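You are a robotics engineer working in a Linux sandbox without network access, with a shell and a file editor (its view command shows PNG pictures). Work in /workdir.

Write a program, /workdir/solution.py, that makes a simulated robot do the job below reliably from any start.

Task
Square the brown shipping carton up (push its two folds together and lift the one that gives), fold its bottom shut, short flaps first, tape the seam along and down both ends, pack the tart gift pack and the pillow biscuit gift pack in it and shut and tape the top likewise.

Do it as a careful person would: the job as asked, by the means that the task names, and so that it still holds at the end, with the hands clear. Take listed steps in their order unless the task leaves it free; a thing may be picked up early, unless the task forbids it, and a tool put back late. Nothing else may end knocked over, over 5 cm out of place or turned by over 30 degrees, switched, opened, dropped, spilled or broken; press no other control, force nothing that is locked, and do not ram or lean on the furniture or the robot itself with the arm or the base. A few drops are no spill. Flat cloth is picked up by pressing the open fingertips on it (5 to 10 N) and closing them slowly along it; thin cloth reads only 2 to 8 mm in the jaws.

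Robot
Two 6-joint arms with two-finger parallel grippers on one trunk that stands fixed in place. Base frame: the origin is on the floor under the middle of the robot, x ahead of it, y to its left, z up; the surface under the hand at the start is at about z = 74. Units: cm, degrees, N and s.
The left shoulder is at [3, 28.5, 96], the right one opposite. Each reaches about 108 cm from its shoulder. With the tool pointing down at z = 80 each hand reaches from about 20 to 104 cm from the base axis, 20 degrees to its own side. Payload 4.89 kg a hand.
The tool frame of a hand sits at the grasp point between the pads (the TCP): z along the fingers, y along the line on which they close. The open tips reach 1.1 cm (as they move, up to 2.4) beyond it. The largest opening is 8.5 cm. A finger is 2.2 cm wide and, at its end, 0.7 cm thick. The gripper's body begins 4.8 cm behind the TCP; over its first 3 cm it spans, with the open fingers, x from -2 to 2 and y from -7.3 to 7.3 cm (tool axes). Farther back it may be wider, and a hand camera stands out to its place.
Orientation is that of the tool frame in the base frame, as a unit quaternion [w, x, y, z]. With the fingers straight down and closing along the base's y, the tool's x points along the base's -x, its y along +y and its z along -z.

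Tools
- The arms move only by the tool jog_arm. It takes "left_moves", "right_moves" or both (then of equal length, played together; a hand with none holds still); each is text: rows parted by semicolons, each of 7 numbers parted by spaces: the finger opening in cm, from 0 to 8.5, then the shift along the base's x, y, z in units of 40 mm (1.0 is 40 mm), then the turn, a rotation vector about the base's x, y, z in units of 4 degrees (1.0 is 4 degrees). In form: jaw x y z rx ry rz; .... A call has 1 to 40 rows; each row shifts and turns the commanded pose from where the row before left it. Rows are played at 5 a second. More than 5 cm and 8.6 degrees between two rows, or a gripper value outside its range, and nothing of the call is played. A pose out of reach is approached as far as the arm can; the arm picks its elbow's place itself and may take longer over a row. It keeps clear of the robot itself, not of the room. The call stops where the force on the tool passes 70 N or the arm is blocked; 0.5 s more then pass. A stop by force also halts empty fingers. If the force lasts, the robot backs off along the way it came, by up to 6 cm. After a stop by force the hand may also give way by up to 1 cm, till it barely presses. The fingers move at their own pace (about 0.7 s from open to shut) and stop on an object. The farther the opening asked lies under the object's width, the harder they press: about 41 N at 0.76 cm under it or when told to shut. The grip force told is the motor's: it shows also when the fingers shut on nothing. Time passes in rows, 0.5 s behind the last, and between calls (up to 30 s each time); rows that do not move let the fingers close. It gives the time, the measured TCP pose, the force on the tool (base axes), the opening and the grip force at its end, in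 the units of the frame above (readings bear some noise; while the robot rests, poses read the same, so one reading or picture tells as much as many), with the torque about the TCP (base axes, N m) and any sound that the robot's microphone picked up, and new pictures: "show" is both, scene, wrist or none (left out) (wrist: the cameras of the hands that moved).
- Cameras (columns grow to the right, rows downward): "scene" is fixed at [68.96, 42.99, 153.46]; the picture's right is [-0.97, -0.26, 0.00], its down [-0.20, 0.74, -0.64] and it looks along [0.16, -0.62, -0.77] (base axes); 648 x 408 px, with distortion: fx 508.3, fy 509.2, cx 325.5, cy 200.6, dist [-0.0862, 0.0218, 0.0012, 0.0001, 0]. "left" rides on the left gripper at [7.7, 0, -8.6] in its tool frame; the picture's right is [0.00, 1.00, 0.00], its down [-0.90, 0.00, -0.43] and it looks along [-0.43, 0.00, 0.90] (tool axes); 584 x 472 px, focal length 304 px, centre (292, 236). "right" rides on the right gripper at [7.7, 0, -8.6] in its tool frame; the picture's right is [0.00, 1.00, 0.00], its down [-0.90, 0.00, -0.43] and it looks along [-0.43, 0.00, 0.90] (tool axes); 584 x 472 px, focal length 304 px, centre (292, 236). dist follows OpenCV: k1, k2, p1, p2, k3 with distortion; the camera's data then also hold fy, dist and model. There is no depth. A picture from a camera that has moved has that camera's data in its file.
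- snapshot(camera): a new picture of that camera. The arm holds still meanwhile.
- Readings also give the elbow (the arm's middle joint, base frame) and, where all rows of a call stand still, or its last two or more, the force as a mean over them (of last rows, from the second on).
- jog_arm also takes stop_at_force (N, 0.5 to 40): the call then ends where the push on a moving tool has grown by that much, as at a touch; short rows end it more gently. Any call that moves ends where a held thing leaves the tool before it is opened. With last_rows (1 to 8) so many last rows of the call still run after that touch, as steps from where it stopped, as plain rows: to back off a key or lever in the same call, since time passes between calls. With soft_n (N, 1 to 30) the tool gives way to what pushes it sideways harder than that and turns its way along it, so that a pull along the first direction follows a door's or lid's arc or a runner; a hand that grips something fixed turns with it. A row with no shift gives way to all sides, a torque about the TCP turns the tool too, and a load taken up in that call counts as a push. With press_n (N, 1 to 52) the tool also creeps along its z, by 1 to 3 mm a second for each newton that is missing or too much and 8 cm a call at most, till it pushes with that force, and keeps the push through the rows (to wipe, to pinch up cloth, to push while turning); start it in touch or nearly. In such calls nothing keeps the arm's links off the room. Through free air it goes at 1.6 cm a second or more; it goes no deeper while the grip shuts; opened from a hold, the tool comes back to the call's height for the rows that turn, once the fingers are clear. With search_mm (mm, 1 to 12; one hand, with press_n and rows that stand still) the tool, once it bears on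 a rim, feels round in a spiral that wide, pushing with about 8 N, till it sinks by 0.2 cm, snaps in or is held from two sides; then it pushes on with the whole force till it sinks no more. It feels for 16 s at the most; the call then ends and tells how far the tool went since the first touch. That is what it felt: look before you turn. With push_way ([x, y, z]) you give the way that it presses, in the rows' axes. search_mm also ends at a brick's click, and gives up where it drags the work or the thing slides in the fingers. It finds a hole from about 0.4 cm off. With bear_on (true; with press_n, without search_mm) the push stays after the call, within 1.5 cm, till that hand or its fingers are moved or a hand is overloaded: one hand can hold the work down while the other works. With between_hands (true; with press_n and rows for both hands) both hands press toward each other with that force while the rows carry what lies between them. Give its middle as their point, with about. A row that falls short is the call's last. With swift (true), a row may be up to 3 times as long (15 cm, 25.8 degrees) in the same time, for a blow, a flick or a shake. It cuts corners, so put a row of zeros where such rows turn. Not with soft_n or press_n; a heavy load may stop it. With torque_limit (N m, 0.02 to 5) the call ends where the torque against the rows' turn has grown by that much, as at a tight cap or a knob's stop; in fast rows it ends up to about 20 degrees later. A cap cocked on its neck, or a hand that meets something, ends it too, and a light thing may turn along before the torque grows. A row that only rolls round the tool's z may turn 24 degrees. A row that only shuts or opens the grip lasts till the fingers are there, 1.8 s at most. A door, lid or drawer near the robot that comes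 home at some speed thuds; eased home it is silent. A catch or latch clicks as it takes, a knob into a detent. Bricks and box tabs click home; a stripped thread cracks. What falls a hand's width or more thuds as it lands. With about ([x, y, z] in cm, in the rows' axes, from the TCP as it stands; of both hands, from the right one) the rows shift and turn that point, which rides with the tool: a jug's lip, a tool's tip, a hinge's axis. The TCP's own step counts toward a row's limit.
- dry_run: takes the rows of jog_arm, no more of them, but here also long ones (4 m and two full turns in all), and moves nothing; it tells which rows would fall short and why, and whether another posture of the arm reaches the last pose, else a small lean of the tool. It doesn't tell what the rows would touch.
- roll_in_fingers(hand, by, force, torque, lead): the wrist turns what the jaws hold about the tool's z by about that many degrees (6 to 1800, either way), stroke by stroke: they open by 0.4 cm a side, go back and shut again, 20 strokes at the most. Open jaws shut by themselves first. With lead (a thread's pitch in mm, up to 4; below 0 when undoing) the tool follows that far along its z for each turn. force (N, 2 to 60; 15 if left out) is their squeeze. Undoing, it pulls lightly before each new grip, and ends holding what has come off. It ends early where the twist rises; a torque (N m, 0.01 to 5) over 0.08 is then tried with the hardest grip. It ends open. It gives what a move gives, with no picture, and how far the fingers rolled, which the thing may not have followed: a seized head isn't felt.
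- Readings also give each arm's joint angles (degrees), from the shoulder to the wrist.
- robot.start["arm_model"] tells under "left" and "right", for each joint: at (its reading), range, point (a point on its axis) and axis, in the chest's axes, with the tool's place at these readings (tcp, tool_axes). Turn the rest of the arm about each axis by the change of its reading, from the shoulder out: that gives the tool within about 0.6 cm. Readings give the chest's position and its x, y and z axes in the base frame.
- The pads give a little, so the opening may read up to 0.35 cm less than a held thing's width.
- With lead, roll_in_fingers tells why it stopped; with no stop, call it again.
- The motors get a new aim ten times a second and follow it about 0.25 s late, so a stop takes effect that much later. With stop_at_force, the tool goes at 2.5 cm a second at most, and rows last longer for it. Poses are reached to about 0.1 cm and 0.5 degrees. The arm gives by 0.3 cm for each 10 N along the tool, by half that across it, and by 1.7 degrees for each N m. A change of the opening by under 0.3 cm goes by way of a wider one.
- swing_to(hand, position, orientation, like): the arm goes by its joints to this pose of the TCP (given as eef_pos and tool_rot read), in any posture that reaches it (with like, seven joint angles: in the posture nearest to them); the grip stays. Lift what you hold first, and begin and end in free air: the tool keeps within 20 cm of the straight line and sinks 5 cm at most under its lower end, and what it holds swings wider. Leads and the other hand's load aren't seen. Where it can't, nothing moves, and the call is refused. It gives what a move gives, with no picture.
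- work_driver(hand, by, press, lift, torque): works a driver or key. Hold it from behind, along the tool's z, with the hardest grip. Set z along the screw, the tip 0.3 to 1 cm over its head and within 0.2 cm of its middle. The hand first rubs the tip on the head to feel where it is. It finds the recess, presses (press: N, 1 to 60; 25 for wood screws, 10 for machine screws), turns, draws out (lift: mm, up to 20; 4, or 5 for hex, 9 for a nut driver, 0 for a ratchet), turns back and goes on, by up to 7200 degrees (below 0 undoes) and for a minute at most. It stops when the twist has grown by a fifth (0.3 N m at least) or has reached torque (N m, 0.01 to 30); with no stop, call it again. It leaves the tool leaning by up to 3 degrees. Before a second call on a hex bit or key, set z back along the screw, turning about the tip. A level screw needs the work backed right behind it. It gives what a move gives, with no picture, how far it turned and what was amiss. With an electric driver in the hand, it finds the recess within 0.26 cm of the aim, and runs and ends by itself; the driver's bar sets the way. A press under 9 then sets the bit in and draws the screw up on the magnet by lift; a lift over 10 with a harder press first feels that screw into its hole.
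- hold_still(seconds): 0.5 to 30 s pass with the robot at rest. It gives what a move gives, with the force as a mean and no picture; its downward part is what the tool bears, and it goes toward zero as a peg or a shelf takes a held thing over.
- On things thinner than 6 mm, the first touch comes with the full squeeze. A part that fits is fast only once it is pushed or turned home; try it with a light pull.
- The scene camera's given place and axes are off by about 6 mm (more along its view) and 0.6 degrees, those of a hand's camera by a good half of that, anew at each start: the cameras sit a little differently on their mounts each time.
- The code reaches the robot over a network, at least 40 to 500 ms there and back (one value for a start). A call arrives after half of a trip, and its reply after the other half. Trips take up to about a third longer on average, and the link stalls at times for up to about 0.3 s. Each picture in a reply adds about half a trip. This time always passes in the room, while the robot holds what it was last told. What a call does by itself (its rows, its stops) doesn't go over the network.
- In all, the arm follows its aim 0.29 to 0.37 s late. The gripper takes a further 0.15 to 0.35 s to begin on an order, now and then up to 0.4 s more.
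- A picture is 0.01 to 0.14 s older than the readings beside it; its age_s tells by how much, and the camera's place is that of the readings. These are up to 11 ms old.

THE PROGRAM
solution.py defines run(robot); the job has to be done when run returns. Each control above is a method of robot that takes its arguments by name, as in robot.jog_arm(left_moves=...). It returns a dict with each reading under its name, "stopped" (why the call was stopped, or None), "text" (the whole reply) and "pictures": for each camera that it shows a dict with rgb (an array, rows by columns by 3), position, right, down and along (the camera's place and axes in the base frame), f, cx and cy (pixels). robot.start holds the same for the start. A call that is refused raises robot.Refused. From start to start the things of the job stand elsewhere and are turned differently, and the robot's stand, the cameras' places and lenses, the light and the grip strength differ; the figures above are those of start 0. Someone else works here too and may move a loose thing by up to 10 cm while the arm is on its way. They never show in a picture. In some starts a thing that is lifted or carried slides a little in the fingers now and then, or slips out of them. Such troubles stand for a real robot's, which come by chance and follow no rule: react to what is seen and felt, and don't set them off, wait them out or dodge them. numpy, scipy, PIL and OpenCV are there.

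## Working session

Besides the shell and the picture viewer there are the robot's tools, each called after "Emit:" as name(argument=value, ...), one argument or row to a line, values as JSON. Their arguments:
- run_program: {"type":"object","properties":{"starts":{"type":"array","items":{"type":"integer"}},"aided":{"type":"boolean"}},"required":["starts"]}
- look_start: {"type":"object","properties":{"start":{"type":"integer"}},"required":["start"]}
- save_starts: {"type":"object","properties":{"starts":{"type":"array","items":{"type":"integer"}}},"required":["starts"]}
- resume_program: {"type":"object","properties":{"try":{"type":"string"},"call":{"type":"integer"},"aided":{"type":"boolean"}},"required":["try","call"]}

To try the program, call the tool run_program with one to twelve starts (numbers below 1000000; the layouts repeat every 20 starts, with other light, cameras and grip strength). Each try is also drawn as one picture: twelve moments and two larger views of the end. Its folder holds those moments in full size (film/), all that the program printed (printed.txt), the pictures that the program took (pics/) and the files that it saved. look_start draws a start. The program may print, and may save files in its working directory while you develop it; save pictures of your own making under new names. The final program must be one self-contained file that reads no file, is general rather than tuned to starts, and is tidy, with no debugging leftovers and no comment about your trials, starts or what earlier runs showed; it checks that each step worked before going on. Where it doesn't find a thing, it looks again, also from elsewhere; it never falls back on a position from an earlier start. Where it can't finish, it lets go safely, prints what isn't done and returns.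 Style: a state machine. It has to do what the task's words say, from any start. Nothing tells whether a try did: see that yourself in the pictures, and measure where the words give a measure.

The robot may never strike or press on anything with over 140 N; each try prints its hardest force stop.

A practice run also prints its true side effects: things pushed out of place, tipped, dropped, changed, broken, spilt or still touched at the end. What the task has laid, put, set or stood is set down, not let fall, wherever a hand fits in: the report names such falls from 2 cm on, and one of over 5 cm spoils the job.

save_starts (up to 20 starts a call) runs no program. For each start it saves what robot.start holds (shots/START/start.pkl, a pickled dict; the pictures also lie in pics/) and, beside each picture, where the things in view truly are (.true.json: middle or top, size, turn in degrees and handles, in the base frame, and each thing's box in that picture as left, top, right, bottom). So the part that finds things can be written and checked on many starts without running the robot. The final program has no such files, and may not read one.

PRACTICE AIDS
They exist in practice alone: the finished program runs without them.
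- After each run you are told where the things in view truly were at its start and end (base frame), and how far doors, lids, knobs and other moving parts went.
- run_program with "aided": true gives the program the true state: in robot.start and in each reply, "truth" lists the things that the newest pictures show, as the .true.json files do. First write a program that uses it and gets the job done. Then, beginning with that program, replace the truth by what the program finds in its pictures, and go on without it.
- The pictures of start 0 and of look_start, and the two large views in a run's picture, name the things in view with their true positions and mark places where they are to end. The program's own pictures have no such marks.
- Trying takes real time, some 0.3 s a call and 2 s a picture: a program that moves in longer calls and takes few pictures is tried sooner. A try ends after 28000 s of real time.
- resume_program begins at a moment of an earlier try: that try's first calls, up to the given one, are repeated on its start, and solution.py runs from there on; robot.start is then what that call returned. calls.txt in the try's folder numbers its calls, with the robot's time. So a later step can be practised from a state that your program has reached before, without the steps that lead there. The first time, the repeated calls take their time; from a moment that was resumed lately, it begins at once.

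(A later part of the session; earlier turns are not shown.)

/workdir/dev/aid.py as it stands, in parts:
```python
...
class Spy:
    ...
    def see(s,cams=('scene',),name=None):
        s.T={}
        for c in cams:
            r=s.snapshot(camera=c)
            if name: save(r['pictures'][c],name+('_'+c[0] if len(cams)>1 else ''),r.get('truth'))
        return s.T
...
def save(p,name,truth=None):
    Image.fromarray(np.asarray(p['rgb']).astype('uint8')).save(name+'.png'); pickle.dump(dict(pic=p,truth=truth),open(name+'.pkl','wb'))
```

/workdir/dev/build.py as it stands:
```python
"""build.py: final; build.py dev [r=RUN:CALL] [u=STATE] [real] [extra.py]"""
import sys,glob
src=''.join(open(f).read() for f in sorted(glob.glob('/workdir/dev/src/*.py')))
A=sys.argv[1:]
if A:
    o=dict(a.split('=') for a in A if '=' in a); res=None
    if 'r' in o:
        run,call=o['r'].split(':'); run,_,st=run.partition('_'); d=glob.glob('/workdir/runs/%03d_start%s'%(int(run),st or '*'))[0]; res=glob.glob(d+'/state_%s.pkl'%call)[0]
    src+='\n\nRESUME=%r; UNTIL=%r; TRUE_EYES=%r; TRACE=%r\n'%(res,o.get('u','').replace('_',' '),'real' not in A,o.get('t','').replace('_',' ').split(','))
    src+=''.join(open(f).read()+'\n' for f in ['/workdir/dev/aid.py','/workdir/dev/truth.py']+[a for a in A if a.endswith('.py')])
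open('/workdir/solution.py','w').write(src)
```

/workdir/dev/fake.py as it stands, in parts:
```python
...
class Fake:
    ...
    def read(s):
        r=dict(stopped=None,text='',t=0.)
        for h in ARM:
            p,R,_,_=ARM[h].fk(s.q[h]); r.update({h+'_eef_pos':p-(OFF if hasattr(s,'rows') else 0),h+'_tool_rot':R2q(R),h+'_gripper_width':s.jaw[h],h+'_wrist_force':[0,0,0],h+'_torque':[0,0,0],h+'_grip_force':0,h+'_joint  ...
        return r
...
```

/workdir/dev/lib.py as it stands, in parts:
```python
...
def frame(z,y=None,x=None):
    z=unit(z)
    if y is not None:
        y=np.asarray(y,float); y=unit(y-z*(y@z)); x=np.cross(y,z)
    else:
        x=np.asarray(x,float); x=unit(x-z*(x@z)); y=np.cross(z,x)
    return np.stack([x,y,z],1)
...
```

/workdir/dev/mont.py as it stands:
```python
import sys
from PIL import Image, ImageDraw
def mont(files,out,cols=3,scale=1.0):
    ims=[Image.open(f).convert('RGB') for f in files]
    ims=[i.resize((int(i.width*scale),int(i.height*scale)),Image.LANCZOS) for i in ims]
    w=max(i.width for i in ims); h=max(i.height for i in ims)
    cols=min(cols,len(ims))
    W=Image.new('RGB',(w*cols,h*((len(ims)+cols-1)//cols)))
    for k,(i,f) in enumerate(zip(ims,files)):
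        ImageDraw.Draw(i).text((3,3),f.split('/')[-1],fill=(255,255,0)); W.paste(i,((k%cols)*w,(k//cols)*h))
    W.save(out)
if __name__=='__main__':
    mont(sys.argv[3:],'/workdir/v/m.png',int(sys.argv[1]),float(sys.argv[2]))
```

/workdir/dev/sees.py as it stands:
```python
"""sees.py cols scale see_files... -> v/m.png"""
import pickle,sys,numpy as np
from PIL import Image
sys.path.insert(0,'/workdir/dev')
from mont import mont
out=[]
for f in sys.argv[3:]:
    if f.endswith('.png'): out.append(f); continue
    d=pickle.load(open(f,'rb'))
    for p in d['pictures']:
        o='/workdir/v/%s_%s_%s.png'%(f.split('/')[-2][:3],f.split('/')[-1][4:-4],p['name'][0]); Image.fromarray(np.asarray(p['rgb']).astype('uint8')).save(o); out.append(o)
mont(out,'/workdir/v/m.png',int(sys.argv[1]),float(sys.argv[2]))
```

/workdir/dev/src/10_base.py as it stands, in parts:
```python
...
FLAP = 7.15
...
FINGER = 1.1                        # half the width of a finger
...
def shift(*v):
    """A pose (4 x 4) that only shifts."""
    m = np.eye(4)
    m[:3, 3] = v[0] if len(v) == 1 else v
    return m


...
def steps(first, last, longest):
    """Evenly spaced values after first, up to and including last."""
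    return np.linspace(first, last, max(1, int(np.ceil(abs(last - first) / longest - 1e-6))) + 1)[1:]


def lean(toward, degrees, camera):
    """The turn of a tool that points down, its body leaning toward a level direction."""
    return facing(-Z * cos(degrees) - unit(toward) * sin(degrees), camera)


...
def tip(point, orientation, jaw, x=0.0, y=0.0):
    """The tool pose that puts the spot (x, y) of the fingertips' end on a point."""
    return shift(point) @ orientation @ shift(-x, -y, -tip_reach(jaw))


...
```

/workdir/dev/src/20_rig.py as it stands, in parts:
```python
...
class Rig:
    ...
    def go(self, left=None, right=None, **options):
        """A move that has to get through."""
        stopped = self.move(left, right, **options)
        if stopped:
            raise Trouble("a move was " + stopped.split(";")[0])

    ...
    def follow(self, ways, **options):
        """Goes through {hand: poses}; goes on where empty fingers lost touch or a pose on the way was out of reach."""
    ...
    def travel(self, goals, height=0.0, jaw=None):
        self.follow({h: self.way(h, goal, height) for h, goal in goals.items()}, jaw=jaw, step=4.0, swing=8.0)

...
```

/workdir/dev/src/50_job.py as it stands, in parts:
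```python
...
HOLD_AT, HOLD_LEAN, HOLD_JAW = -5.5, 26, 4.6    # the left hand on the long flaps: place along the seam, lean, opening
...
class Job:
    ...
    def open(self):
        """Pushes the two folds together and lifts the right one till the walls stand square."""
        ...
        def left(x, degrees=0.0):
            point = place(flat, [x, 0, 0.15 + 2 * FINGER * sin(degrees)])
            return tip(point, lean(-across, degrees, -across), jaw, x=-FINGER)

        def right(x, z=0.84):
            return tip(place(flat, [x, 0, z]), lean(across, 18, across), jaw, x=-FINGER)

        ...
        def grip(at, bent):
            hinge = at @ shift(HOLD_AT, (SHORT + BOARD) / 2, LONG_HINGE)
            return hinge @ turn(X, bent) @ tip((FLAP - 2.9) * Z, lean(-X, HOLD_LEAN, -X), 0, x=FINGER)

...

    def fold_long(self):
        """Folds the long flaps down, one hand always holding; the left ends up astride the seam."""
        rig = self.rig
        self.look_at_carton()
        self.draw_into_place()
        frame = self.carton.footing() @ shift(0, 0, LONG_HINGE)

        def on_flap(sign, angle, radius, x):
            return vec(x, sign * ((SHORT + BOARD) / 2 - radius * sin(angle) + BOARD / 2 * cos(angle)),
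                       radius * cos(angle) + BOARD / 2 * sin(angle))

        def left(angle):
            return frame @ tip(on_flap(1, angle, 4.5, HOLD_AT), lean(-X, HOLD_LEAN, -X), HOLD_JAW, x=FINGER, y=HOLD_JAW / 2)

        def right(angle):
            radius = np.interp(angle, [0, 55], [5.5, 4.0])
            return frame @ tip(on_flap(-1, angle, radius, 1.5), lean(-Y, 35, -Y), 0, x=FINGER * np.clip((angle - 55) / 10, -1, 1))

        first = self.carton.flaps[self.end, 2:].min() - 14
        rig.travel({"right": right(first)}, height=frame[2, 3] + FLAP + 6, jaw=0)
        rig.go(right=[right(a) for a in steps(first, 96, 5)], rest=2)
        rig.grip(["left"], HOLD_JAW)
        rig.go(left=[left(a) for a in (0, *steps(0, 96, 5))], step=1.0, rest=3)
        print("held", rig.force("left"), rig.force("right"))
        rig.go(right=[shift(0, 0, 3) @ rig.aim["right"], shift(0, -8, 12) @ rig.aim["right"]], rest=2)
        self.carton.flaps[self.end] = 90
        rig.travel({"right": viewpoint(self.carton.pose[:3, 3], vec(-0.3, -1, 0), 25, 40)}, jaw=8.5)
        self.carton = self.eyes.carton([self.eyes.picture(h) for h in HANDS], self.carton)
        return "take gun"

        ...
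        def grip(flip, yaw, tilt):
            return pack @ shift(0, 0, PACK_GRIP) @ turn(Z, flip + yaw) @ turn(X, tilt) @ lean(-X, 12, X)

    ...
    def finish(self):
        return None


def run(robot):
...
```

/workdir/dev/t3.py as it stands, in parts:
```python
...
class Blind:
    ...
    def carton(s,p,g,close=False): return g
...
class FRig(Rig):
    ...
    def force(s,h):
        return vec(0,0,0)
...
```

Emit:
run_program(
  starts=[25,12,22],
  aided=true,
)

```text
start 25: the program ran to its end; ended at 349 s after 145 calls; force stops 0; side effects: parcel back bottom is still touched; parcel gun is still touched; picture: runs/029_start25/film.png
truly, at the start (base frame, cm): brown shipping carton middle [75.2, -24.7, 74.2], turned -1.0 degrees; tart gift pack middle [70.9, -0.8, 75.9], turned 73.0 degrees; brown shipping carton inside top [75.1, -29.2, 81.3], turned -1.0 degrees; pillow biscuit gift pack middle [88.9, -1.4, 75.9], turned 69.0 degrees; brown shipping carton left bottom flap middle [72.0, -32.9, 74.8], turned to 0.0 degrees (shut 90.0, open 0.0); brown shipping carton front bottom flap middle [75.0, -33.3, 74.2], turned to 0.0 degrees (shut 90.0, open 0.0); brown shipping carton left wall middle [72.2, -24.7, 74.8], turned to 2.0 degrees (shut 90.0, open 0.0); blue tape gun middle [79.3, -54.5, 76.9], turned 2.0 degrees; brown shipping carton back bottom flap middle [89.0, -33.7, 75.1], turned to 0.0 degrees (shut 90.0, open 0.0); brown shipping carton left top flap middle [72.4, -16.4, 74.8], turned to 0.0 degrees (shut 90.0, open 0.0); brown shipping carton front top flap middle [75.4, -16.1, 74.2], turned to 0.0 degrees (shut 90.0, open 0.0); brown shipping carton back wall middle [89.2, -25.0, 75.1], turned to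 178.0 degrees (shut 90.0, open 0.0); brown shipping carton back top flap middle [89.4, -16.4, 75.1], turned to 0.0 degrees (shut 90.0, open 0.0); brown shipping carton right top flap middle [92.4, -16.9, 74.4], turned to -0.0 degrees (shut 90.0, open 0.0)
truly, at the end (base frame, cm): brown shipping carton middle [63.9, -31.9, 86.1], turned -35.0 degrees; tart gift pack middle [70.9, -0.8, 75.9], turned 73.0 degrees; pillow biscuit gift pack middle [88.9, -1.4, 75.9], turned 69.0 degrees; brown shipping carton back bottom flap middle [72.3, -21.0, 94.7], turned to 10.7 degrees (shut 90.0, open 0.0); brown shipping carton left bottom flap middle [62.8, -22.4, 90.9], turned to 88.3 degrees (shut 90.0, open 0.0); blue tape gun middle [82.3, -31.6, 104.1], turned 158.0 degrees; brown shipping carton back wall middle [72.6, -20.4, 86.1], turned to 92.3 degrees (shut 90.0, open 0.0); brown shipping carton front bottom flap middle [65.4, -29.8, 93.7], turned to 44.9 degrees (shut 90.0, open 0.0); brown shipping carton left wall middle [60.0, -20.3, 86.1], turned to 87.7 degrees (shut 90.0, open 0.0); brown shipping carton right bottom flap middle [74.3, -30.2, 88.8], turned to 123.8 degrees (shut 90.0, open 0.0); brown shipping carton back top flap middle [72.7, -20.4, 77.5], turned to -1.1 degrees (shut 90.0, open 0.0); brown shipping carton right wall middle [76.6, -32.0, 86.1], turned to 87.7 degrees (shut 90.0, open 0.0); brown shipping carton left top flap middle [60.0, -20.3, 77.9], turned to 0.2 degrees (shut 90.0, open 0.0); carton leaflet middle [112.1, -26.3, 87.3], turned -97.0 degrees
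truly, parts that move: brown shipping carton left bottom flap turns from 90 (shut) to 0 (open) degrees: 0 at the start, -28.8 to 143.5 on the way, 88.3 at the end; brown shipping carton front bottom flap turns from 90 (shut) to 0 (open) degrees: 0 at the start, 0 to 90.3 on the way, 44.9 at the end; brown shipping carton left wall turns from 90 (shut) to 0 (open) degrees: 2 at the start, 2 to 135 on the way, 87.7 at the end; brown shipping carton back bottom flap turns from 90 (shut) to 0 (open) degrees: 0 at the start, 0 to 11.2 on the way, 10.7 at the end; brown shipping carton left top flap turns from 90 (shut) to 0 (open) degrees: 0 at the start, 0 to 0.4 on the way, 0.2 at the end; brown shipping carton front top flap turns from 90 (shut) to 0 (open) degrees: 0 at the start, -0.2 to 8.8 on the way, 2.1 at the end; brown shipping carton back wall turns from 90 (shut) to 0 (open) degrees: 178 at the start, 45 to 178 on the way, 92.3 at the end; brown shipping carton back top flap turns from 90 (shut) to 0 (open) degrees: 0 at the start, -4.9 to 1.3 on the way, -1.1 at the end
TROUBLE tape seam the roller does not meet the carton
#145 end: ang [87.7] Bb=11 Bt=-1 Fb=45 Lb=88 Rb=124 K [ 68.3 -26.1  86.1] x[ 0.82 -0.57 -0.  ] z[-0. -0.  1.]
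{'tart gift pack': ([70.9, -0.8, 75.9], 73.0, 0), 'pillow biscuit gift pack': ([88.9, -1.4, 75.9], 69.0, 0), 'blue tape gun': ([82.3, -31.6, 104.1], 158.0, 89)}

start 12: the program ran to its end; ended at 294 s after 112 calls; force stops 0; side effects: parcel back bottom is still touched; parcel gun is still touched; picture: runs/029_start12/film.png
truly, at the start (base frame, cm): brown shipping carton middle [81.9, -6.7, 74.2], turned -69.0 degrees; tart gift pack middle [64.7, 12.2, 75.9], turned 125.0 degrees; brown shipping carton inside top [77.8, -8.3, 81.3], turned -69.0 degrees; pillow biscuit gift pack middle [91.6, 14.9, 75.9], turned -8.0 degrees; brown shipping carton left bottom flap middle [73.2, -6.9, 74.8], turned to 0.0 degrees (shut 90.0, open 0.0); brown shipping carton front bottom flap middle [73.9, -9.8, 74.2], turned to 0.0 degrees (shut 90.0, open 0.0); brown shipping carton back bottom flap middle [78.9, -22.9, 75.1], turned to 0.0 degrees (shut 90.0, open 0.0); blue tape gun middle [74.4, -39.5, 76.9], turned 2.0 degrees
truly, at the end (base frame, cm): brown shipping carton middle [63.6, -19.0, 86.2], turned -14.0 degrees; tart gift pack middle [64.6, 12.3, 75.9], turned 125.0 degrees; brown shipping carton inside top [65.3, -12.1, 90.6], turned -14.0 degrees; pillow biscuit gift pack middle [91.6, 14.9, 75.9], turned -8.0 degrees; brown shipping carton back bottom flap middle [67.6, -5.6, 94.7], turned to 6.1 degrees (shut 90.0, open 0.0); brown shipping carton left bottom flap middle [59.2, -10.7, 90.9], turned to 89.2 degrees (shut 90.0, open 0.0); blue tape gun middle [89.0, -17.5, 96.4], turned 165.0 degrees; brown shipping carton back wall middle [67.7, -5.3, 86.1], turned to 92.8 degrees (shut 90.0, open 0.0); brown shipping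 carton front bottom flap middle [64.3, -16.3, 93.4], turned to 52.5 degrees (shut 90.0, open 0.0); brown shipping carton left wall middle [55.8, -9.7, 86.1], turned to 87.2 degrees (shut 90.0, open 0.0); brown shipping carton right bottom flap middle [72.1, -13.6, 91.0], turned to 87.7 degrees (shut 90.0, open 0.0); brown shipping carton back top flap middle [67.7, -5.5, 77.5], turned to 2.8 degrees (shut 90.0, open 0.0); brown shipping carton right wall middle [75.5, -14.6, 86.2], turned to 87.2 degrees (shut 90.0, open 0.0); brown shipping carton left top flap middle [55.8, -9.7, 77.9], turned to 0.0 degrees (shut 90.0, open 0.0); carton leaflet middle [114.0, -6.5, 87.3], turned -91.0 degrees
truly, parts that move: brown shipping carton left bottom flap turns from 90 (shut) to 0 (open) degrees: 0 at the start, -28.4 to 145 on the way, 89.2 at the end; brown shipping carton front bottom flap turns from 90 (shut) to 0 (open) degrees: 0 at the start, 0 to 90.3 on the way, 52.5 at the end; brown shipping carton back bottom flap turns from 90 (shut) to 0 (open) degrees: 0 at the start, 0 to 9.7 on the way, 6.1 at the end; brown shipping carton left wall turns from 90 (shut) to 0 (open) degrees: 2 at the start, 2 to 135 on the way, 87.2 at the end; brown shipping carton left top flap turns from 90 (shut) to 0 (open) degrees: 0 at the start, 0 to 0 on the way, 0 at the end; brown shipping carton front top flap turns from 90 (shut) to 0 (open) degrees: 0 at the start, -0.1 to 3.4 on the way, 3.4 at the end; brown shipping carton back wall turns from 90 (shut) to 0 (open) degrees: 178 at the start, 45 to 178 on the way, 92.8 at the end; brown shipping carton back top flap turns from 90 (shut) to 0 (open) degrees: 0 at the start, -1.2 to 6.2 on the way, 2.8 at the end
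  !109  right hand out of reach, approached as far as the arm can: row 18 (row 18: joint 3 at its end (1 is at the shoulder); short by 0.7 cm and 2.0 degrees)
TROUBLE tape far end a move was out of reach
#112 end: ang [87.2] Bb=6 Bt=3 Fb=52 Lb=89 Rb=88 K [ 65.7 -12.2  86.1] x[ 0.97 -0.24  0.  ] z[-0.  0.  1.]
{'tart gift pack': ([64.6, 12.3, 75.9], 125.0, 0), 'pillow biscuit gift pack': ([91.6, 14.9, 75.9], -8.0, 0), 'blue tape gun': ([89.0, -17.5, 96.4], 165.0, 91)}

start 22: the program ran to its end; ended at 292 s after 118 calls; force stops 0; side effects: parcel back bottom is still touched; parcel gun is still touched; picture: runs/029_start22/film.png
truly, at the start (base frame, cm): brown shipping carton middle [65.5, -19.4, 74.2], turned -90.0 degrees; tart gift pack middle [59.0, -0.4, 75.9], turned 1.0 degrees; brown shipping carton inside top [61.0, -19.4, 81.3], turned -90.0 degrees; pillow biscuit gift pack middle [77.1, -0.5, 75.9], turned -107.0 degrees; brown shipping carton back bottom flap middle [56.9, -33.4, 75.1], turned to 0.0 degrees (shut 90.0, open 0.0); brown shipping carton back wall middle [65.5, -33.4, 75.1], turned to 178.0 degrees (shut 90.0, open 0.0); brown shipping carton back top flap middle [74.1, -33.4, 75.1], turned to 0.0 degrees (shut 90.0, open 0.0); blue tape gun middle [64.3, -54.5, 76.9], turned 2.0 degrees; brown shipping carton front bottom flap middle [56.9, -19.4, 74.2], turned to 0.0 degrees (shut 90.0, open 0.0); brown shipping carton left bottom flap middle [57.3, -16.4, 74.8], turned to 0.0 degrees (shut 90.0, open 0.0); brown shipping carton left wall middle [65.5, -16.4, 74.8], turned to 2.0 degrees (shut 90.0, open 0.0); brown shipping carton front top flap middle [74.1, -19.4, 74.2], turned to 0.0 degrees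 (shut 90.0, open 0.0); brown shipping carton left top flap middle [73.7, -16.4, 74.8], turned to 0.0 degrees (shut 90.0, open 0.0)
truly, at the end (base frame, cm): brown shipping carton middle [60.6, -34.0, 86.1], turned -22.0 degrees; tart gift pack middle [59.0, -0.4, 75.9], turned 1.0 degrees; brown shipping carton inside top [63.3, -27.3, 90.6], turned -22.0 degrees; pillow biscuit gift pack middle [77.1, -0.5, 75.9], turned -107.0 degrees; brown shipping carton back bottom flap middle [66.5, -21.1, 94.8], turned to 2.5 degrees (shut 90.0, open 0.0); brown shipping carton left bottom flap middle [57.4, -25.1, 90.9], turned to 88.7 degrees (shut 90.0, open 0.0); blue tape gun middle [77.5, -32.3, 103.6], turned 158.0 degrees; brown shipping carton back wall middle [66.6, -20.9, 86.1], turned to 92.8 degrees (shut 90.0, open 0.0); brown shipping carton front bottom flap middle [61.6, -31.4, 93.4], turned to 52.2 degrees (shut 90.0, open 0.0); brown shipping carton left wall middle [54.2, -23.6, 86.1], turned to 87.2 degrees (shut 90.0, open 0.0); brown shipping carton right bottom flap middle [70.5, -30.1, 88.6], turned to 129.1 degrees (shut 90.0, open 0.0); brown shipping carton back top flap middle [66.6, -21.0, 77.5], turned to 0.4 degrees (shut 90.0, open 0.0); brown shipping carton left top flap middle [54.2, -23.6, 77.9], turned to 0.0 degrees (shut 90.0, open 0.0); carton leaflet middle [99.9, -26.4, 87.3], turned -90.0 degrees
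truly, parts that move: brown shipping carton back bottom flap turns from 90 (shut) to 0 (open) degrees: 0 at the start, -0.8 to 2.7 on the way, 2.5 at the end; brown shipping carton back wall turns from 90 (shut) to 0 (open) degrees: 178 at the start, 45 to 178 on the way, 92.8 at the end; brown shipping carton back top flap turns from 90 (shut) to 0 (open) degrees: 0 at the start, -1.4 to 1.1 on the way, 0.4 at the end; brown shipping carton front bottom flap turns from 90 (shut) to 0 (open) degrees: 0 at the start, -0.8 to 90 on the way, 52.2 at the end; brown shipping carton left bottom flap turns from 90 (shut) to 0 (open) degrees: 0 at the start, -28.4 to 143.2 on the way, 88.7 at the end; brown shipping carton left wall turns from 90 (shut) to 0 (open) degrees: 2 at the start, 2 to 135 on the way, 87.2 at the end; brown shipping carton front top flap turns from 90 (shut) to 0 (open) degrees: 0 at the start, 0 to 1.4 on the way, 0.9 at the end; brown shipping carton left top flap turns from 90 (shut) to 0 (open) degrees: 0 at the start, 0 to 0 on the way, 0 at the end
TROUBLE tape seam the roller does not meet the carton
#118 end: ang [87.2] Bb=2 Fb=52 Lb=89 Rb=129 K [ 63.6 -27.5  86.1] x[ 0.93 -0.38  0.  ] z[-0. -0.  1.]
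{'tart gift pack': ([59.0, -0.4, 75.9], 1.0, 0), 'pillow biscuit gift pack': ([77.1, -0.5, 75.9], -107.0, 0), 'blue tape gun': ([77.5, -32.3, 103.6], 158.0, 90)}
```

```bash
cd /workdir/runs; for d in 029_start12 029_start22; do awk '/== stand/{p=1} /== tape far/{p=0} p' $d/log.txt | cut -c1-200; done; ls 029_start12/see*; cd ..; python3 dev/sees.py 4 0.58 $(ls runs/029_start12/see_0[6-9]*_carton.pkl runs/029_start12/see_10*_carton.pkl 2>/dev/null| tail -4)
```

```text
== stand @45 t106
#48 see [ 71.1 -12.7  79.3] x [ 0.03 -1.    0.  ] z [-1.   -0.03 -0.  ] a45 [[0, 0, 0, 0], [0, 0, 0, 0]]
== align @67 t167
#70 see [66.7 -7.9 86.1] x [ 0.91 -0.41  0.  ] z [-0. -0.  1.] a86 [[0, 9, 0, 0], [0, 0, 1, 1]]
== fold short @70 t172
== fold long @78 t214
#81 see [67.  -7.7 86.1] x [ 0.91 -0.41 -0.  ] z [0. 0. 1.] a88 [[88, 84, 0, 0], [0, 0, 0, 1]]
#88 see [67.  -8.  86.1] x [ 0.89 -0.46 -0.  ] z [-0. -0.  1.] a87 [[88, 84, 0, 0], [0, 0, 0, 1]]
held [-2.67  0.26 18.57] [0.42 0.07 1.04]
#96 see [ 65.6 -12.5  86.1] x [ 0.97 -0.23 -0.  ] z [0. 0. 1.] a87 [[89, 88, 52, 3], [0, 0, 1, -1]]
== take gun @96 t260
== stand @32 t70
#35 see [ 71.1 -27.8  79.3] x [ 0. -1. -0.] z [-1. -0. -0.] a45 [[0, 0, 0, 0], [0, 0, 0, 0]]
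== align @54 t128
#57 see [ 66.6 -23.2  86.1] x [ 0.88 -0.48 -0.  ] z [-0. -0.  1.] a90 [[-2, 10, 0, 0], [0, 0, 1, 0]]
== fold short @57 t134
== fold long @65 t173
#68 see [ 66.7 -23.3  86.1] x [ 0.89 -0.46  0.  ] z [0. 0. 1.] a90 [[87, 85, -1, -1], [0, 0, 0, 0]]
#75 see [ 65.9 -23.1  86.1] x [ 0.84 -0.54 -0.  ] z [-0. -0.  1.] a90 [[87, 85, -1, 0], [0, 0, 0, 0]]
held [-1.34  1.1  19.03] [0.77 0.27 1.23]
#83 see [ 63.9 -27.4  86.1] x [ 0.94 -0.34 -0.  ] z [0. 0. 1.] a87 [[89, 87, 52, 2], [0, 0, 1, -1]]
== take gun @83 t217
029_start12/see_004_all.pkl
029_start12/see_008_carton.pkl
029_start12/see_011_glance.pkl
029_start12/see_020_carton.pkl
029_start12/see_023_glance.pkl
029_start12/see_031_carton.pkl
029_start12/see_035_glance.pkl
029_start12/see_048_carton.pkl
029_start12/see_051_glance.pkl
029_start12/see_070_carton.pkl
029_start12/see_073_glance.pkl
029_start12/see_081_carton.pkl
029_start12/see_083_glance.pkl
029_start12/see_088_carton.pkl
029_start12/see_096_carton.pkl
029_start12/see_098_gun.pkl
029_start12/see_100_gun.pkl
029_start12/see_106_held.pkl
```

View /workdir/v/m.png

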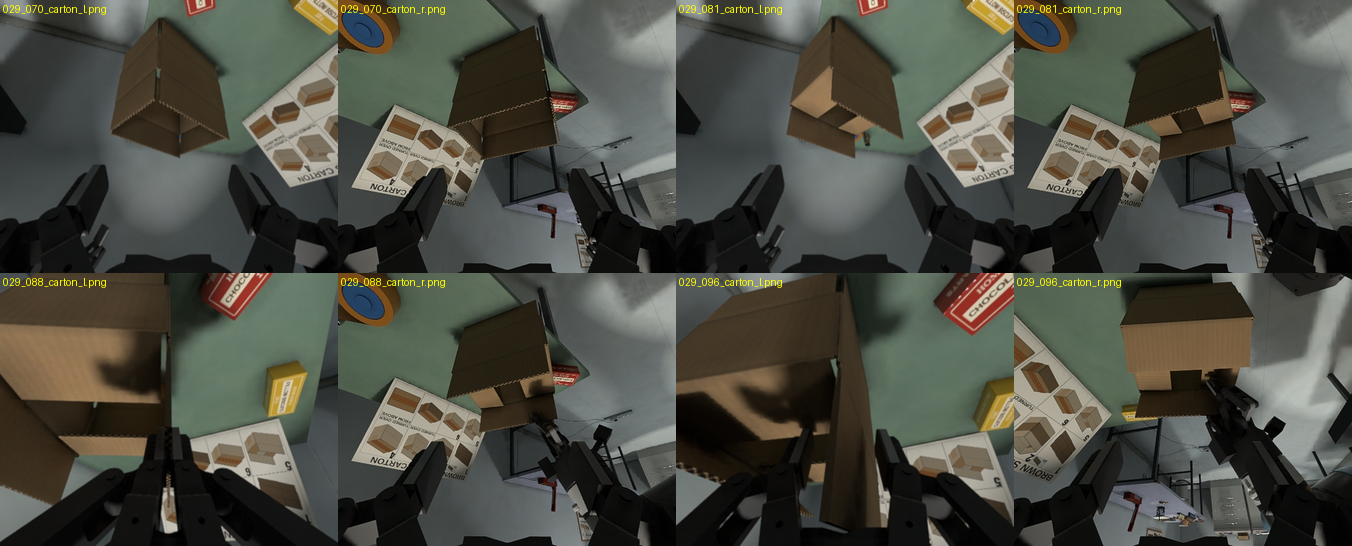

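```bash
cd /workdir/dev; python3 - <<'E'
s=open('src/50_job.py').read()
a=s.index('    def fold_long(self)'); b=s.index('        print("held"')
import textwrap
f=textwrap.dedent(s[a:b])
f=f.replace("    rig.go(right=[right(a) for a in steps(first, 96, 5)], rest=2)","    rig.robot.trace='x'\n    rig.go(right=[right(a) for a in steps(first, 50, 5)], rest=2)\n    rig.go(right=[right(a) for a in steps(50, 96, 5)], rest=2)")
f=f.replace("    rig.go(left=[left(a) for a in (0, *steps(0, 96, 5))], step=1.0, rest=3)","    for a in (0,10,20,35,50): rig.go(left=left(a),step=1.0,rest=2)\n    rig.robot.see(('left','right'),'end')")
open('x6.py','w').write(f+"    return None\nJob.fold_long=fold_long\n")
E
python3 build.py dev r=29_22:65 x6.py
```

```text
(no output)
```

Emit:
resume_program(
  try="029_start22",
  call=65,
  aided=true,
)

```text
start 22: the program ran to its end; ended at 218 s after 29 calls; force stops 0; side effects: parcel back bottom is still touched; parcel front bottom is still touched; picture: runs/030_start22/film.png
truly, at the start (base frame, cm): brown shipping carton middle [65.5, -19.4, 74.2], turned -90.0 degrees; tart gift pack middle [59.0, -0.4, 75.9], turned 1.0 degrees; brown shipping carton inside top [61.0, -19.4, 81.3], turned -90.0 degrees; pillow biscuit gift pack middle [77.1, -0.5, 75.9], turned -107.0 degrees; brown shipping carton back bottom flap middle [56.9, -33.4, 75.1], turned to 0.0 degrees (shut 90.0, open 0.0); brown shipping carton back wall middle [65.5, -33.4, 75.1], turned to 178.0 degrees (shut 90.0, open 0.0); brown shipping carton back top flap middle [74.1, -33.4, 75.1], turned to 0.0 degrees (shut 90.0, open 0.0); blue tape gun middle [64.3, -54.5, 76.9], turned 2.0 degrees; brown shipping carton front bottom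 flap middle [56.9, -19.4, 74.2], turned to 0.0 degrees (shut 90.0, open 0.0); brown shipping carton left bottom flap middle [57.3, -16.4, 74.8], turned to 0.0 degrees (shut 90.0, open 0.0); brown shipping carton left wall middle [65.5, -16.4, 74.8], turned to 2.0 degrees (shut 90.0, open 0.0); brown shipping carton front top flap middle [74.1, -19.4, 74.2], turned to 0.0 degrees (shut 90.0, open 0.0); brown shipping carton left top flap middle [73.7, -16.4, 74.8], turned to 0.0 degrees (shut 90.0, open 0.0)
truly, at the end (base frame, cm): brown shipping carton middle [61.8, -29.6, 86.1], turned -29.0 degrees; tart gift pack middle [59.0, -0.4, 75.9], turned 1.0 degrees; brown shipping carton inside top [65.4, -23.4, 90.6], turned -29.0 degrees; pillow biscuit gift pack middle [77.1, -0.5, 75.9], turned -107.0 degrees; brown shipping carton front bottom flap middle [63.6, -26.5, 91.2], turned to 90.3 degrees (shut 90.0, open 0.0); brown shipping carton left bottom flap middle [59.8, -20.4, 90.8], turned to 90.0 degrees (shut 90.0, open 0.0); brown shipping carton back bottom flap middle [68.4, -19.3, 94.1], turned to 36.7 degrees (shut 90.0, open 0.0); brown shipping carton right bottom flap middle [71.5, -26.6, 90.8], turned to 90.0 degrees (shut 90.0, open 0.0); brown shipping carton right wall middle [74.5, -28.5, 86.1], turned to 87.2 degrees (shut 90.0, open 0.0); brown shipping carton left wall middle [56.8, -18.5, 86.1], turned to 87.2 degrees (shut 90.0, open 0.0); brown shipping carton back wall middle [69.4, -17.4, 86.1], turned to 92.8 degrees (shut 90.0, open 0.0); brown shipping carton front top flap middle [62.0, -29.3, 77.5], turned to 5.5 degrees (shut 90.0, open 0.0); brown shipping carton right top flap middle [74.5, -28.5, 77.9], turned to -0.0 degrees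 (shut 90.0, open 0.0); brown shipping carton back top flap middle [69.5, -17.3, 77.5], turned to -1.7 degrees (shut 90.0, open 0.0); brown shipping carton left top flap middle [56.8, -18.5, 77.9], turned to 0.0 degrees (shut 90.0, open 0.0); blue tape gun middle [64.3, -54.5, 76.9], turned 2.0 degrees
truly, parts that move: brown shipping carton back bottom flap turns from 90 (shut) to 0 (open) degrees: 0 at the start, 0 to 36.7 on the way, 36.7 at the end; brown shipping carton back wall turns from 90 (shut) to 0 (open) degrees: 178 at the start, 45 to 178 on the way, 92.8 at the end; brown shipping carton back top flap turns from 90 (shut) to 0 (open) degrees: 0 at the start, -1.9 to 2.1 on the way, -1.7 at the end; brown shipping carton front bottom flap turns from 90 (shut) to 0 (open) degrees: 0 at the start, 0 to 90.3 on the way, 90.3 at the end; brown shipping carton left bottom flap turns from 90 (shut) to 0 (open) degrees: 0 at the start, -28.4 to 143.8 on the way, 90 at the end; brown shipping carton left wall turns from 90 (shut) to 0 (open) degrees: 2 at the start, 2 to 135 on the way, 87.2 at the end; brown shipping carton front top flap turns from 90 (shut) to 0 (open) degrees: 0 at the start, 0 to 5.7 on the way, 5.5 at the end; brown shipping carton left top flap turns from 90 (shut) to 0 (open) degrees: 0 at the start, 0 to 0 on the way, 0 at the end
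  t77 K[ 66.1 -22.8  86.1] y-32 z1.00 a88 Fb=44 Lb=88 Rb=86 L [3, 5, 0] R [-3, -6, 3]
  t79 K[ 66.1 -22.8  86.1] y-31 z1.00 a88 Fb=90 Lb=90 Rb=90 L [3, 3, 0] R [-1, -3, 9]
  t81 K[ 66.1 -22.8  86.1] y-31 z1.00 a88 Fb=90 Lb=90 Rb=90 L [0, 0, 0] R [-1, -1, 9]
  t83 K[ 66.1 -22.8  86.1] y-31 z1.00 a88 Bb=4 Fb=90 Lb=90 Rb=90 L [2, 1, 0] R [-2, -1, 9]
  t85 K[ 66.  -23.   86.1] y-30 z1.00 a87 Bb=8 Fb=90 Lb=90 Rb=90 L [1, 5, -1] R [-3, -3, 10]
  t87 K[ 65.8 -23.3  86.1] y-29 z1.00 a87 Bb=12 Fb=90 Ft=3 Lb=90 Rb=90 L [0, 6, 1] R [-3, -4, 9]
  t89 K[ 65.6 -23.6  86.1] y-29 z1.00 a87 Bb=22 Fb=90 Ft=6 Lb=90 Rb=90 L [2, 5, 7] R [-2, -4, 8]
  t91 K[ 65.6 -23.5  86.1] y-29 z1.00 a87 Bb=36 Fb=90 Ft=6 Lb=90 Rb=90 L [2, 4, 7] R [-2, -3, 8]
```

```bash
cd /workdir/dev; python3 - <<'E'
s=open('src/50_job.py').read()
a=s.index('        def left(angle):\n            return frame @ tip(on_flap'); b=s.index('        self.carton.flaps[self.end] = 90')
s=s[:a]+'''        def left(angle):
            point = on_flap(1, angle, np.interp(angle, [20, 70], [5.8, 4.5]), HOLD_AT)
            return frame @ tip(point, lean(-X, HOLD_LEAN, -X), HOLD_JAW, x=FINGER, y=HOLD_JAW / 2)

        def right(angle):
            """One finger folds the flap; the other ends up against the wall and keeps the carton from sliding."""
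            point = on_flap(-1, angle, np.interp(angle, [0, 55], [5.8, 4.0]), 1.5)
            return frame @ tip(point, lean(-Y, 35, X), 5.3, y=-np.interp(angle, [45, 65], [3.35, 2.65]))

        first = self.carton.flaps[self.end, 2:].min() - 14
        rig.travel({"right": right(first)}, height=frame[2, 3] + FLAP + 8, jaw=5.3)
        rig.follow({"right": [right(a) for a in steps(first, 98, 5)]}, rest=2)
        rig.grip(["left"], HOLD_JAW)
        rig.follow({"left": [left(a) for a in (0, *steps(0, 96, 5))]}, step=1.0, rest=3)
        print("held", rig.force("left"), rig.force("right"))
        rig.follow({"right": [rig.aim["right"] @ shift(0, 0, -4), shift(0, -8, 12) @ rig.aim["right"]]}, jaw=6, rest=2)
'''+s[b:]
open('src/50_job.py','w').write(s)
E
export OFF=0,0,0; (python3 t3.py 11  > /tmp/o1 &  python3 t3.py 5 > /tmp/o2; wait); cat /tmp/o1 /tmp/o2; python3 build.py dev r=29_22:65 t=fold_long
```

```text
layout 11
   stand0: Rtable 0.7
   take pack1: Lleaf -2.0
layout 5
```

Emit:
resume_program(
  try="029_start22",
  call=65,
  aided=true,
)

```text
start 22: the program ran to its end; ended at 341 s after 75 calls; force stops 0; side effects: parcel back bottom is still touched; parcel gun is still touched; picture: runs/031_start22/film.png
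truly, at the start (base frame, cm): brown shipping carton middle [65.5, -19.4, 74.2], turned -90.0 degrees; tart gift pack middle [59.0, -0.4, 75.9], turned 1.0 degrees; brown shipping carton inside top [61.0, -19.4, 81.3], turned -90.0 degrees; pillow biscuit gift pack middle [77.1, -0.5, 75.9], turned -107.0 degrees; brown shipping carton back bottom flap middle [56.9, -33.4, 75.1], turned to 0.0 degrees (shut 90.0, open 0.0); brown shipping carton back wall middle [65.5, -33.4, 75.1], turned to 178.0 degrees (shut 90.0, open 0.0); brown shipping carton back top flap middle [74.1, -33.4, 75.1], turned to 0.0 degrees (shut 90.0, open 0.0); blue tape gun middle [64.3, -54.5, 76.9], turned 2.0 degrees; brown shipping carton front bottom flap middle [56.9, -19.4, 74.2], turned to 0.0 degrees (shut 90.0, open 0.0); brown shipping carton left bottom flap middle [57.3, -16.4, 74.8], turned to 0.0 degrees (shut 90.0, open 0.0); brown shipping carton left wall middle [65.5, -16.4, 74.8], turned to 2.0 degrees (shut 90.0, open 0.0); brown shipping carton front top flap middle [74.1, -19.4, 74.2], turned to 0.0 degrees (shut 90.0, open 0.0); brown shipping carton left top flap middle [73.7, -16.4, 74.8], turned to 0.0 degrees (shut 90.0, open 0.0)
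truly, at the end (base frame, cm): brown shipping carton middle [56.4, -26.0, 86.1], turned -43.0 degrees; tart gift pack middle [59.0, -0.4, 75.9], turned 1.0 degrees; brown shipping carton inside top [61.2, -20.7, 90.6], turned -43.0 degrees; pillow biscuit gift pack middle [77.1, -0.5, 75.9], turned -107.0 degrees; brown shipping carton back bottom flap middle [64.2, -18.5, 91.2], turned to 90.3 degrees (shut 90.0, open 0.0); brown shipping carton back wall middle [66.6, -15.9, 86.1], turned to 92.7 degrees (shut 90.0, open 0.0); brown shipping carton right bottom flap middle [66.4, -25.3, 90.8], turned to 90.0 degrees (shut 90.0, open 0.0); blue tape gun middle [43.2, -10.0, 102.3], turned -30.0 degrees; brown shipping carton left bottom flap middle [56.5, -16.6, 90.7], turned to 91.4 degrees (shut 90.0, open 0.0); brown shipping carton front bottom flap middle [57.6, -24.6, 94.2], turned to 32.2 degrees (shut 90.0, open 0.0); brown shipping carton right wall middle [68.9, -27.9, 86.1], turned to 87.3 degrees (shut 90.0, open 0.0); brown shipping carton left wall middle [54.0, -14.0, 86.1], turned to 87.3 degrees (shut 90.0, open 0.0); brown shipping carton back top flap middle [66.7, -15.8, 77.5], turned to -1.4 degrees (shut 90.0, open 0.0); brown shipping carton left top flap middle [54.0, -14.0, 77.9], turned to 0.0 degrees (shut 90.0, open 0.0); carton leaflet middle [99.9, -26.4, 87.3], turned -90.0 degrees
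truly, parts that move: brown shipping carton back bottom flap turns from 90 (shut) to 0 (open) degrees: 0 at the start, 0 to 90.4 on the way, 90.3 at the end; brown shipping carton back wall turns from 90 (shut) to 0 (open) degrees: 178 at the start, 90 to 178 on the way, 92.7 at the end; brown shipping carton back top flap turns from 90 (shut) to 0 (open) degrees: 0 at the start, -1.4 to 3.3 on the way, -1.4 at the end; brown shipping carton front bottom flap turns from 90 (shut) to 0 (open) degrees: 0 at the start, 0 to 76.2 on the way, 32.2 at the end; brown shipping carton left bottom flap turns from 90 (shut) to 0 (open) degrees: 0 at the start, 0 to 91.4 on the way, 91.4 at the end; brown shipping carton left wall turns from 90 (shut) to 0 (open) degrees: 2 at the start, 2 to 90 on the way, 87.3 at the end; brown shipping carton front top flap turns from 90 (shut) to 0 (open) degrees: 0 at the start, -1.9 to 2.3 on the way, 2.3 at the end; brown shipping carton left top flap turns from 90 (shut) to 0 (open) degrees: 0 at the start, 0 to 0 on the way, 0 at the end
  t66 K[ 66.6 -23.2  86.1] y-27 z1.00 a90 Lb=87 Rb=86 L [0, 0, 0] R [0, 1, 0]
  t70 K[ 66.6 -23.2  86.1] y-27 z1.00 a90 Lb=87 Rb=86 L [0, 0, 1] R [0, 0, 0]
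  t73 K[ 66.6 -23.2  86.1] y-27 z1.00 a90 Lb=87 Rb=86 L [0, 0, 0] R [1, 0, 0]
  t75 K[ 66.4 -23.3  86.1] y-26 z1.00 a90 Lb=87 Rb=86 L [0, 0, 0] R [0, 0, 0]
  t77 K[ 65.8 -23.1  86.1] y-33 z1.00 a89 Lb=87 Rb=86 L [0, 0, 0] R [0, 0, 0]
  t81 K[ 65.7 -23.1  86.1] y-33 z1.00 a89 Lb=87 Rb=86 L [0, 0, 1] R [0, 0, 0]
  t83 K[ 65.8 -22.9  86.1] y-32 z1.00 a88 Fb=48 Lb=88 Rb=86 L [1, 2, 0] R [-1, -2, 10]
  t85 K[ 66.  -22.6  86.1] y-32 z1.00 a88 Bt=3 Fb=46 Lb=88 Rb=86 L [0, 1, 0] R [-1, -2, 9]
  t87 K[ 65.7 -22.7  86.1] y-30 z1.00 a87 Bb=90 Fb=74 Lb=90 Rb=90 L [4, 1, 10] R [-1, -1, 3]
  t89 K[ 65.7 -22.8  86.1] y-30 z1.00 a87 Bb=90 Fb=74 Lb=90 Rb=90 L [2, 1, 9] R [0, 0, 0]
  t91 K[ 65.7 -22.8  86.1] y-30 z1.00 a87 Bb=90 Fb=74 Lb=90 Rb=90 L [2, 0, 10] R [0, 0, 1]
  !125  heard: snap
TROUBLE tape near end the carton's edge was not felt
#140 end: ang [87.3] Bb=90 Bt=-1 Fb=32 Lb=91 Rb=90 K [ 61.5 -20.9  86.1] x[ 0.73 -0.68 -0.  ] z[-0. -0.  1.]
{'tart gift pack': ([59.0, -0.4, 75.9], 1.0, 0), 'pillow biscuit gift pack': ([77.1, -0.5, 75.9], -107.0, 0), 'blue tape gun': ([43.2, -10.0, 102.3], -30.0, 89)}
```

```bash
cd /workdir/runs/031_start22; ls t0*.png; python3 - <<'E'
from PIL import Image
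ims=[Image.open('t%03d.png'%n).crop((200,70,400,230)).resize((600,480),Image.LANCZOS) for n in (81,83,87)]
W=Image.new('RGB',(1800,480))
for i,m in enumerate(ims): W.paste(m,(600*i,0))
W.resize((1440,384)).save('/workdir/v/m.png')
E
grep -n "^  !" log.txt | head
```

```text
t066.png
t070.png
t073.png
t075.png
t077.png
t081.png
t083.png
t085.png
t087.png
t089.png
t091.png
35:  !125  heard: snap
```

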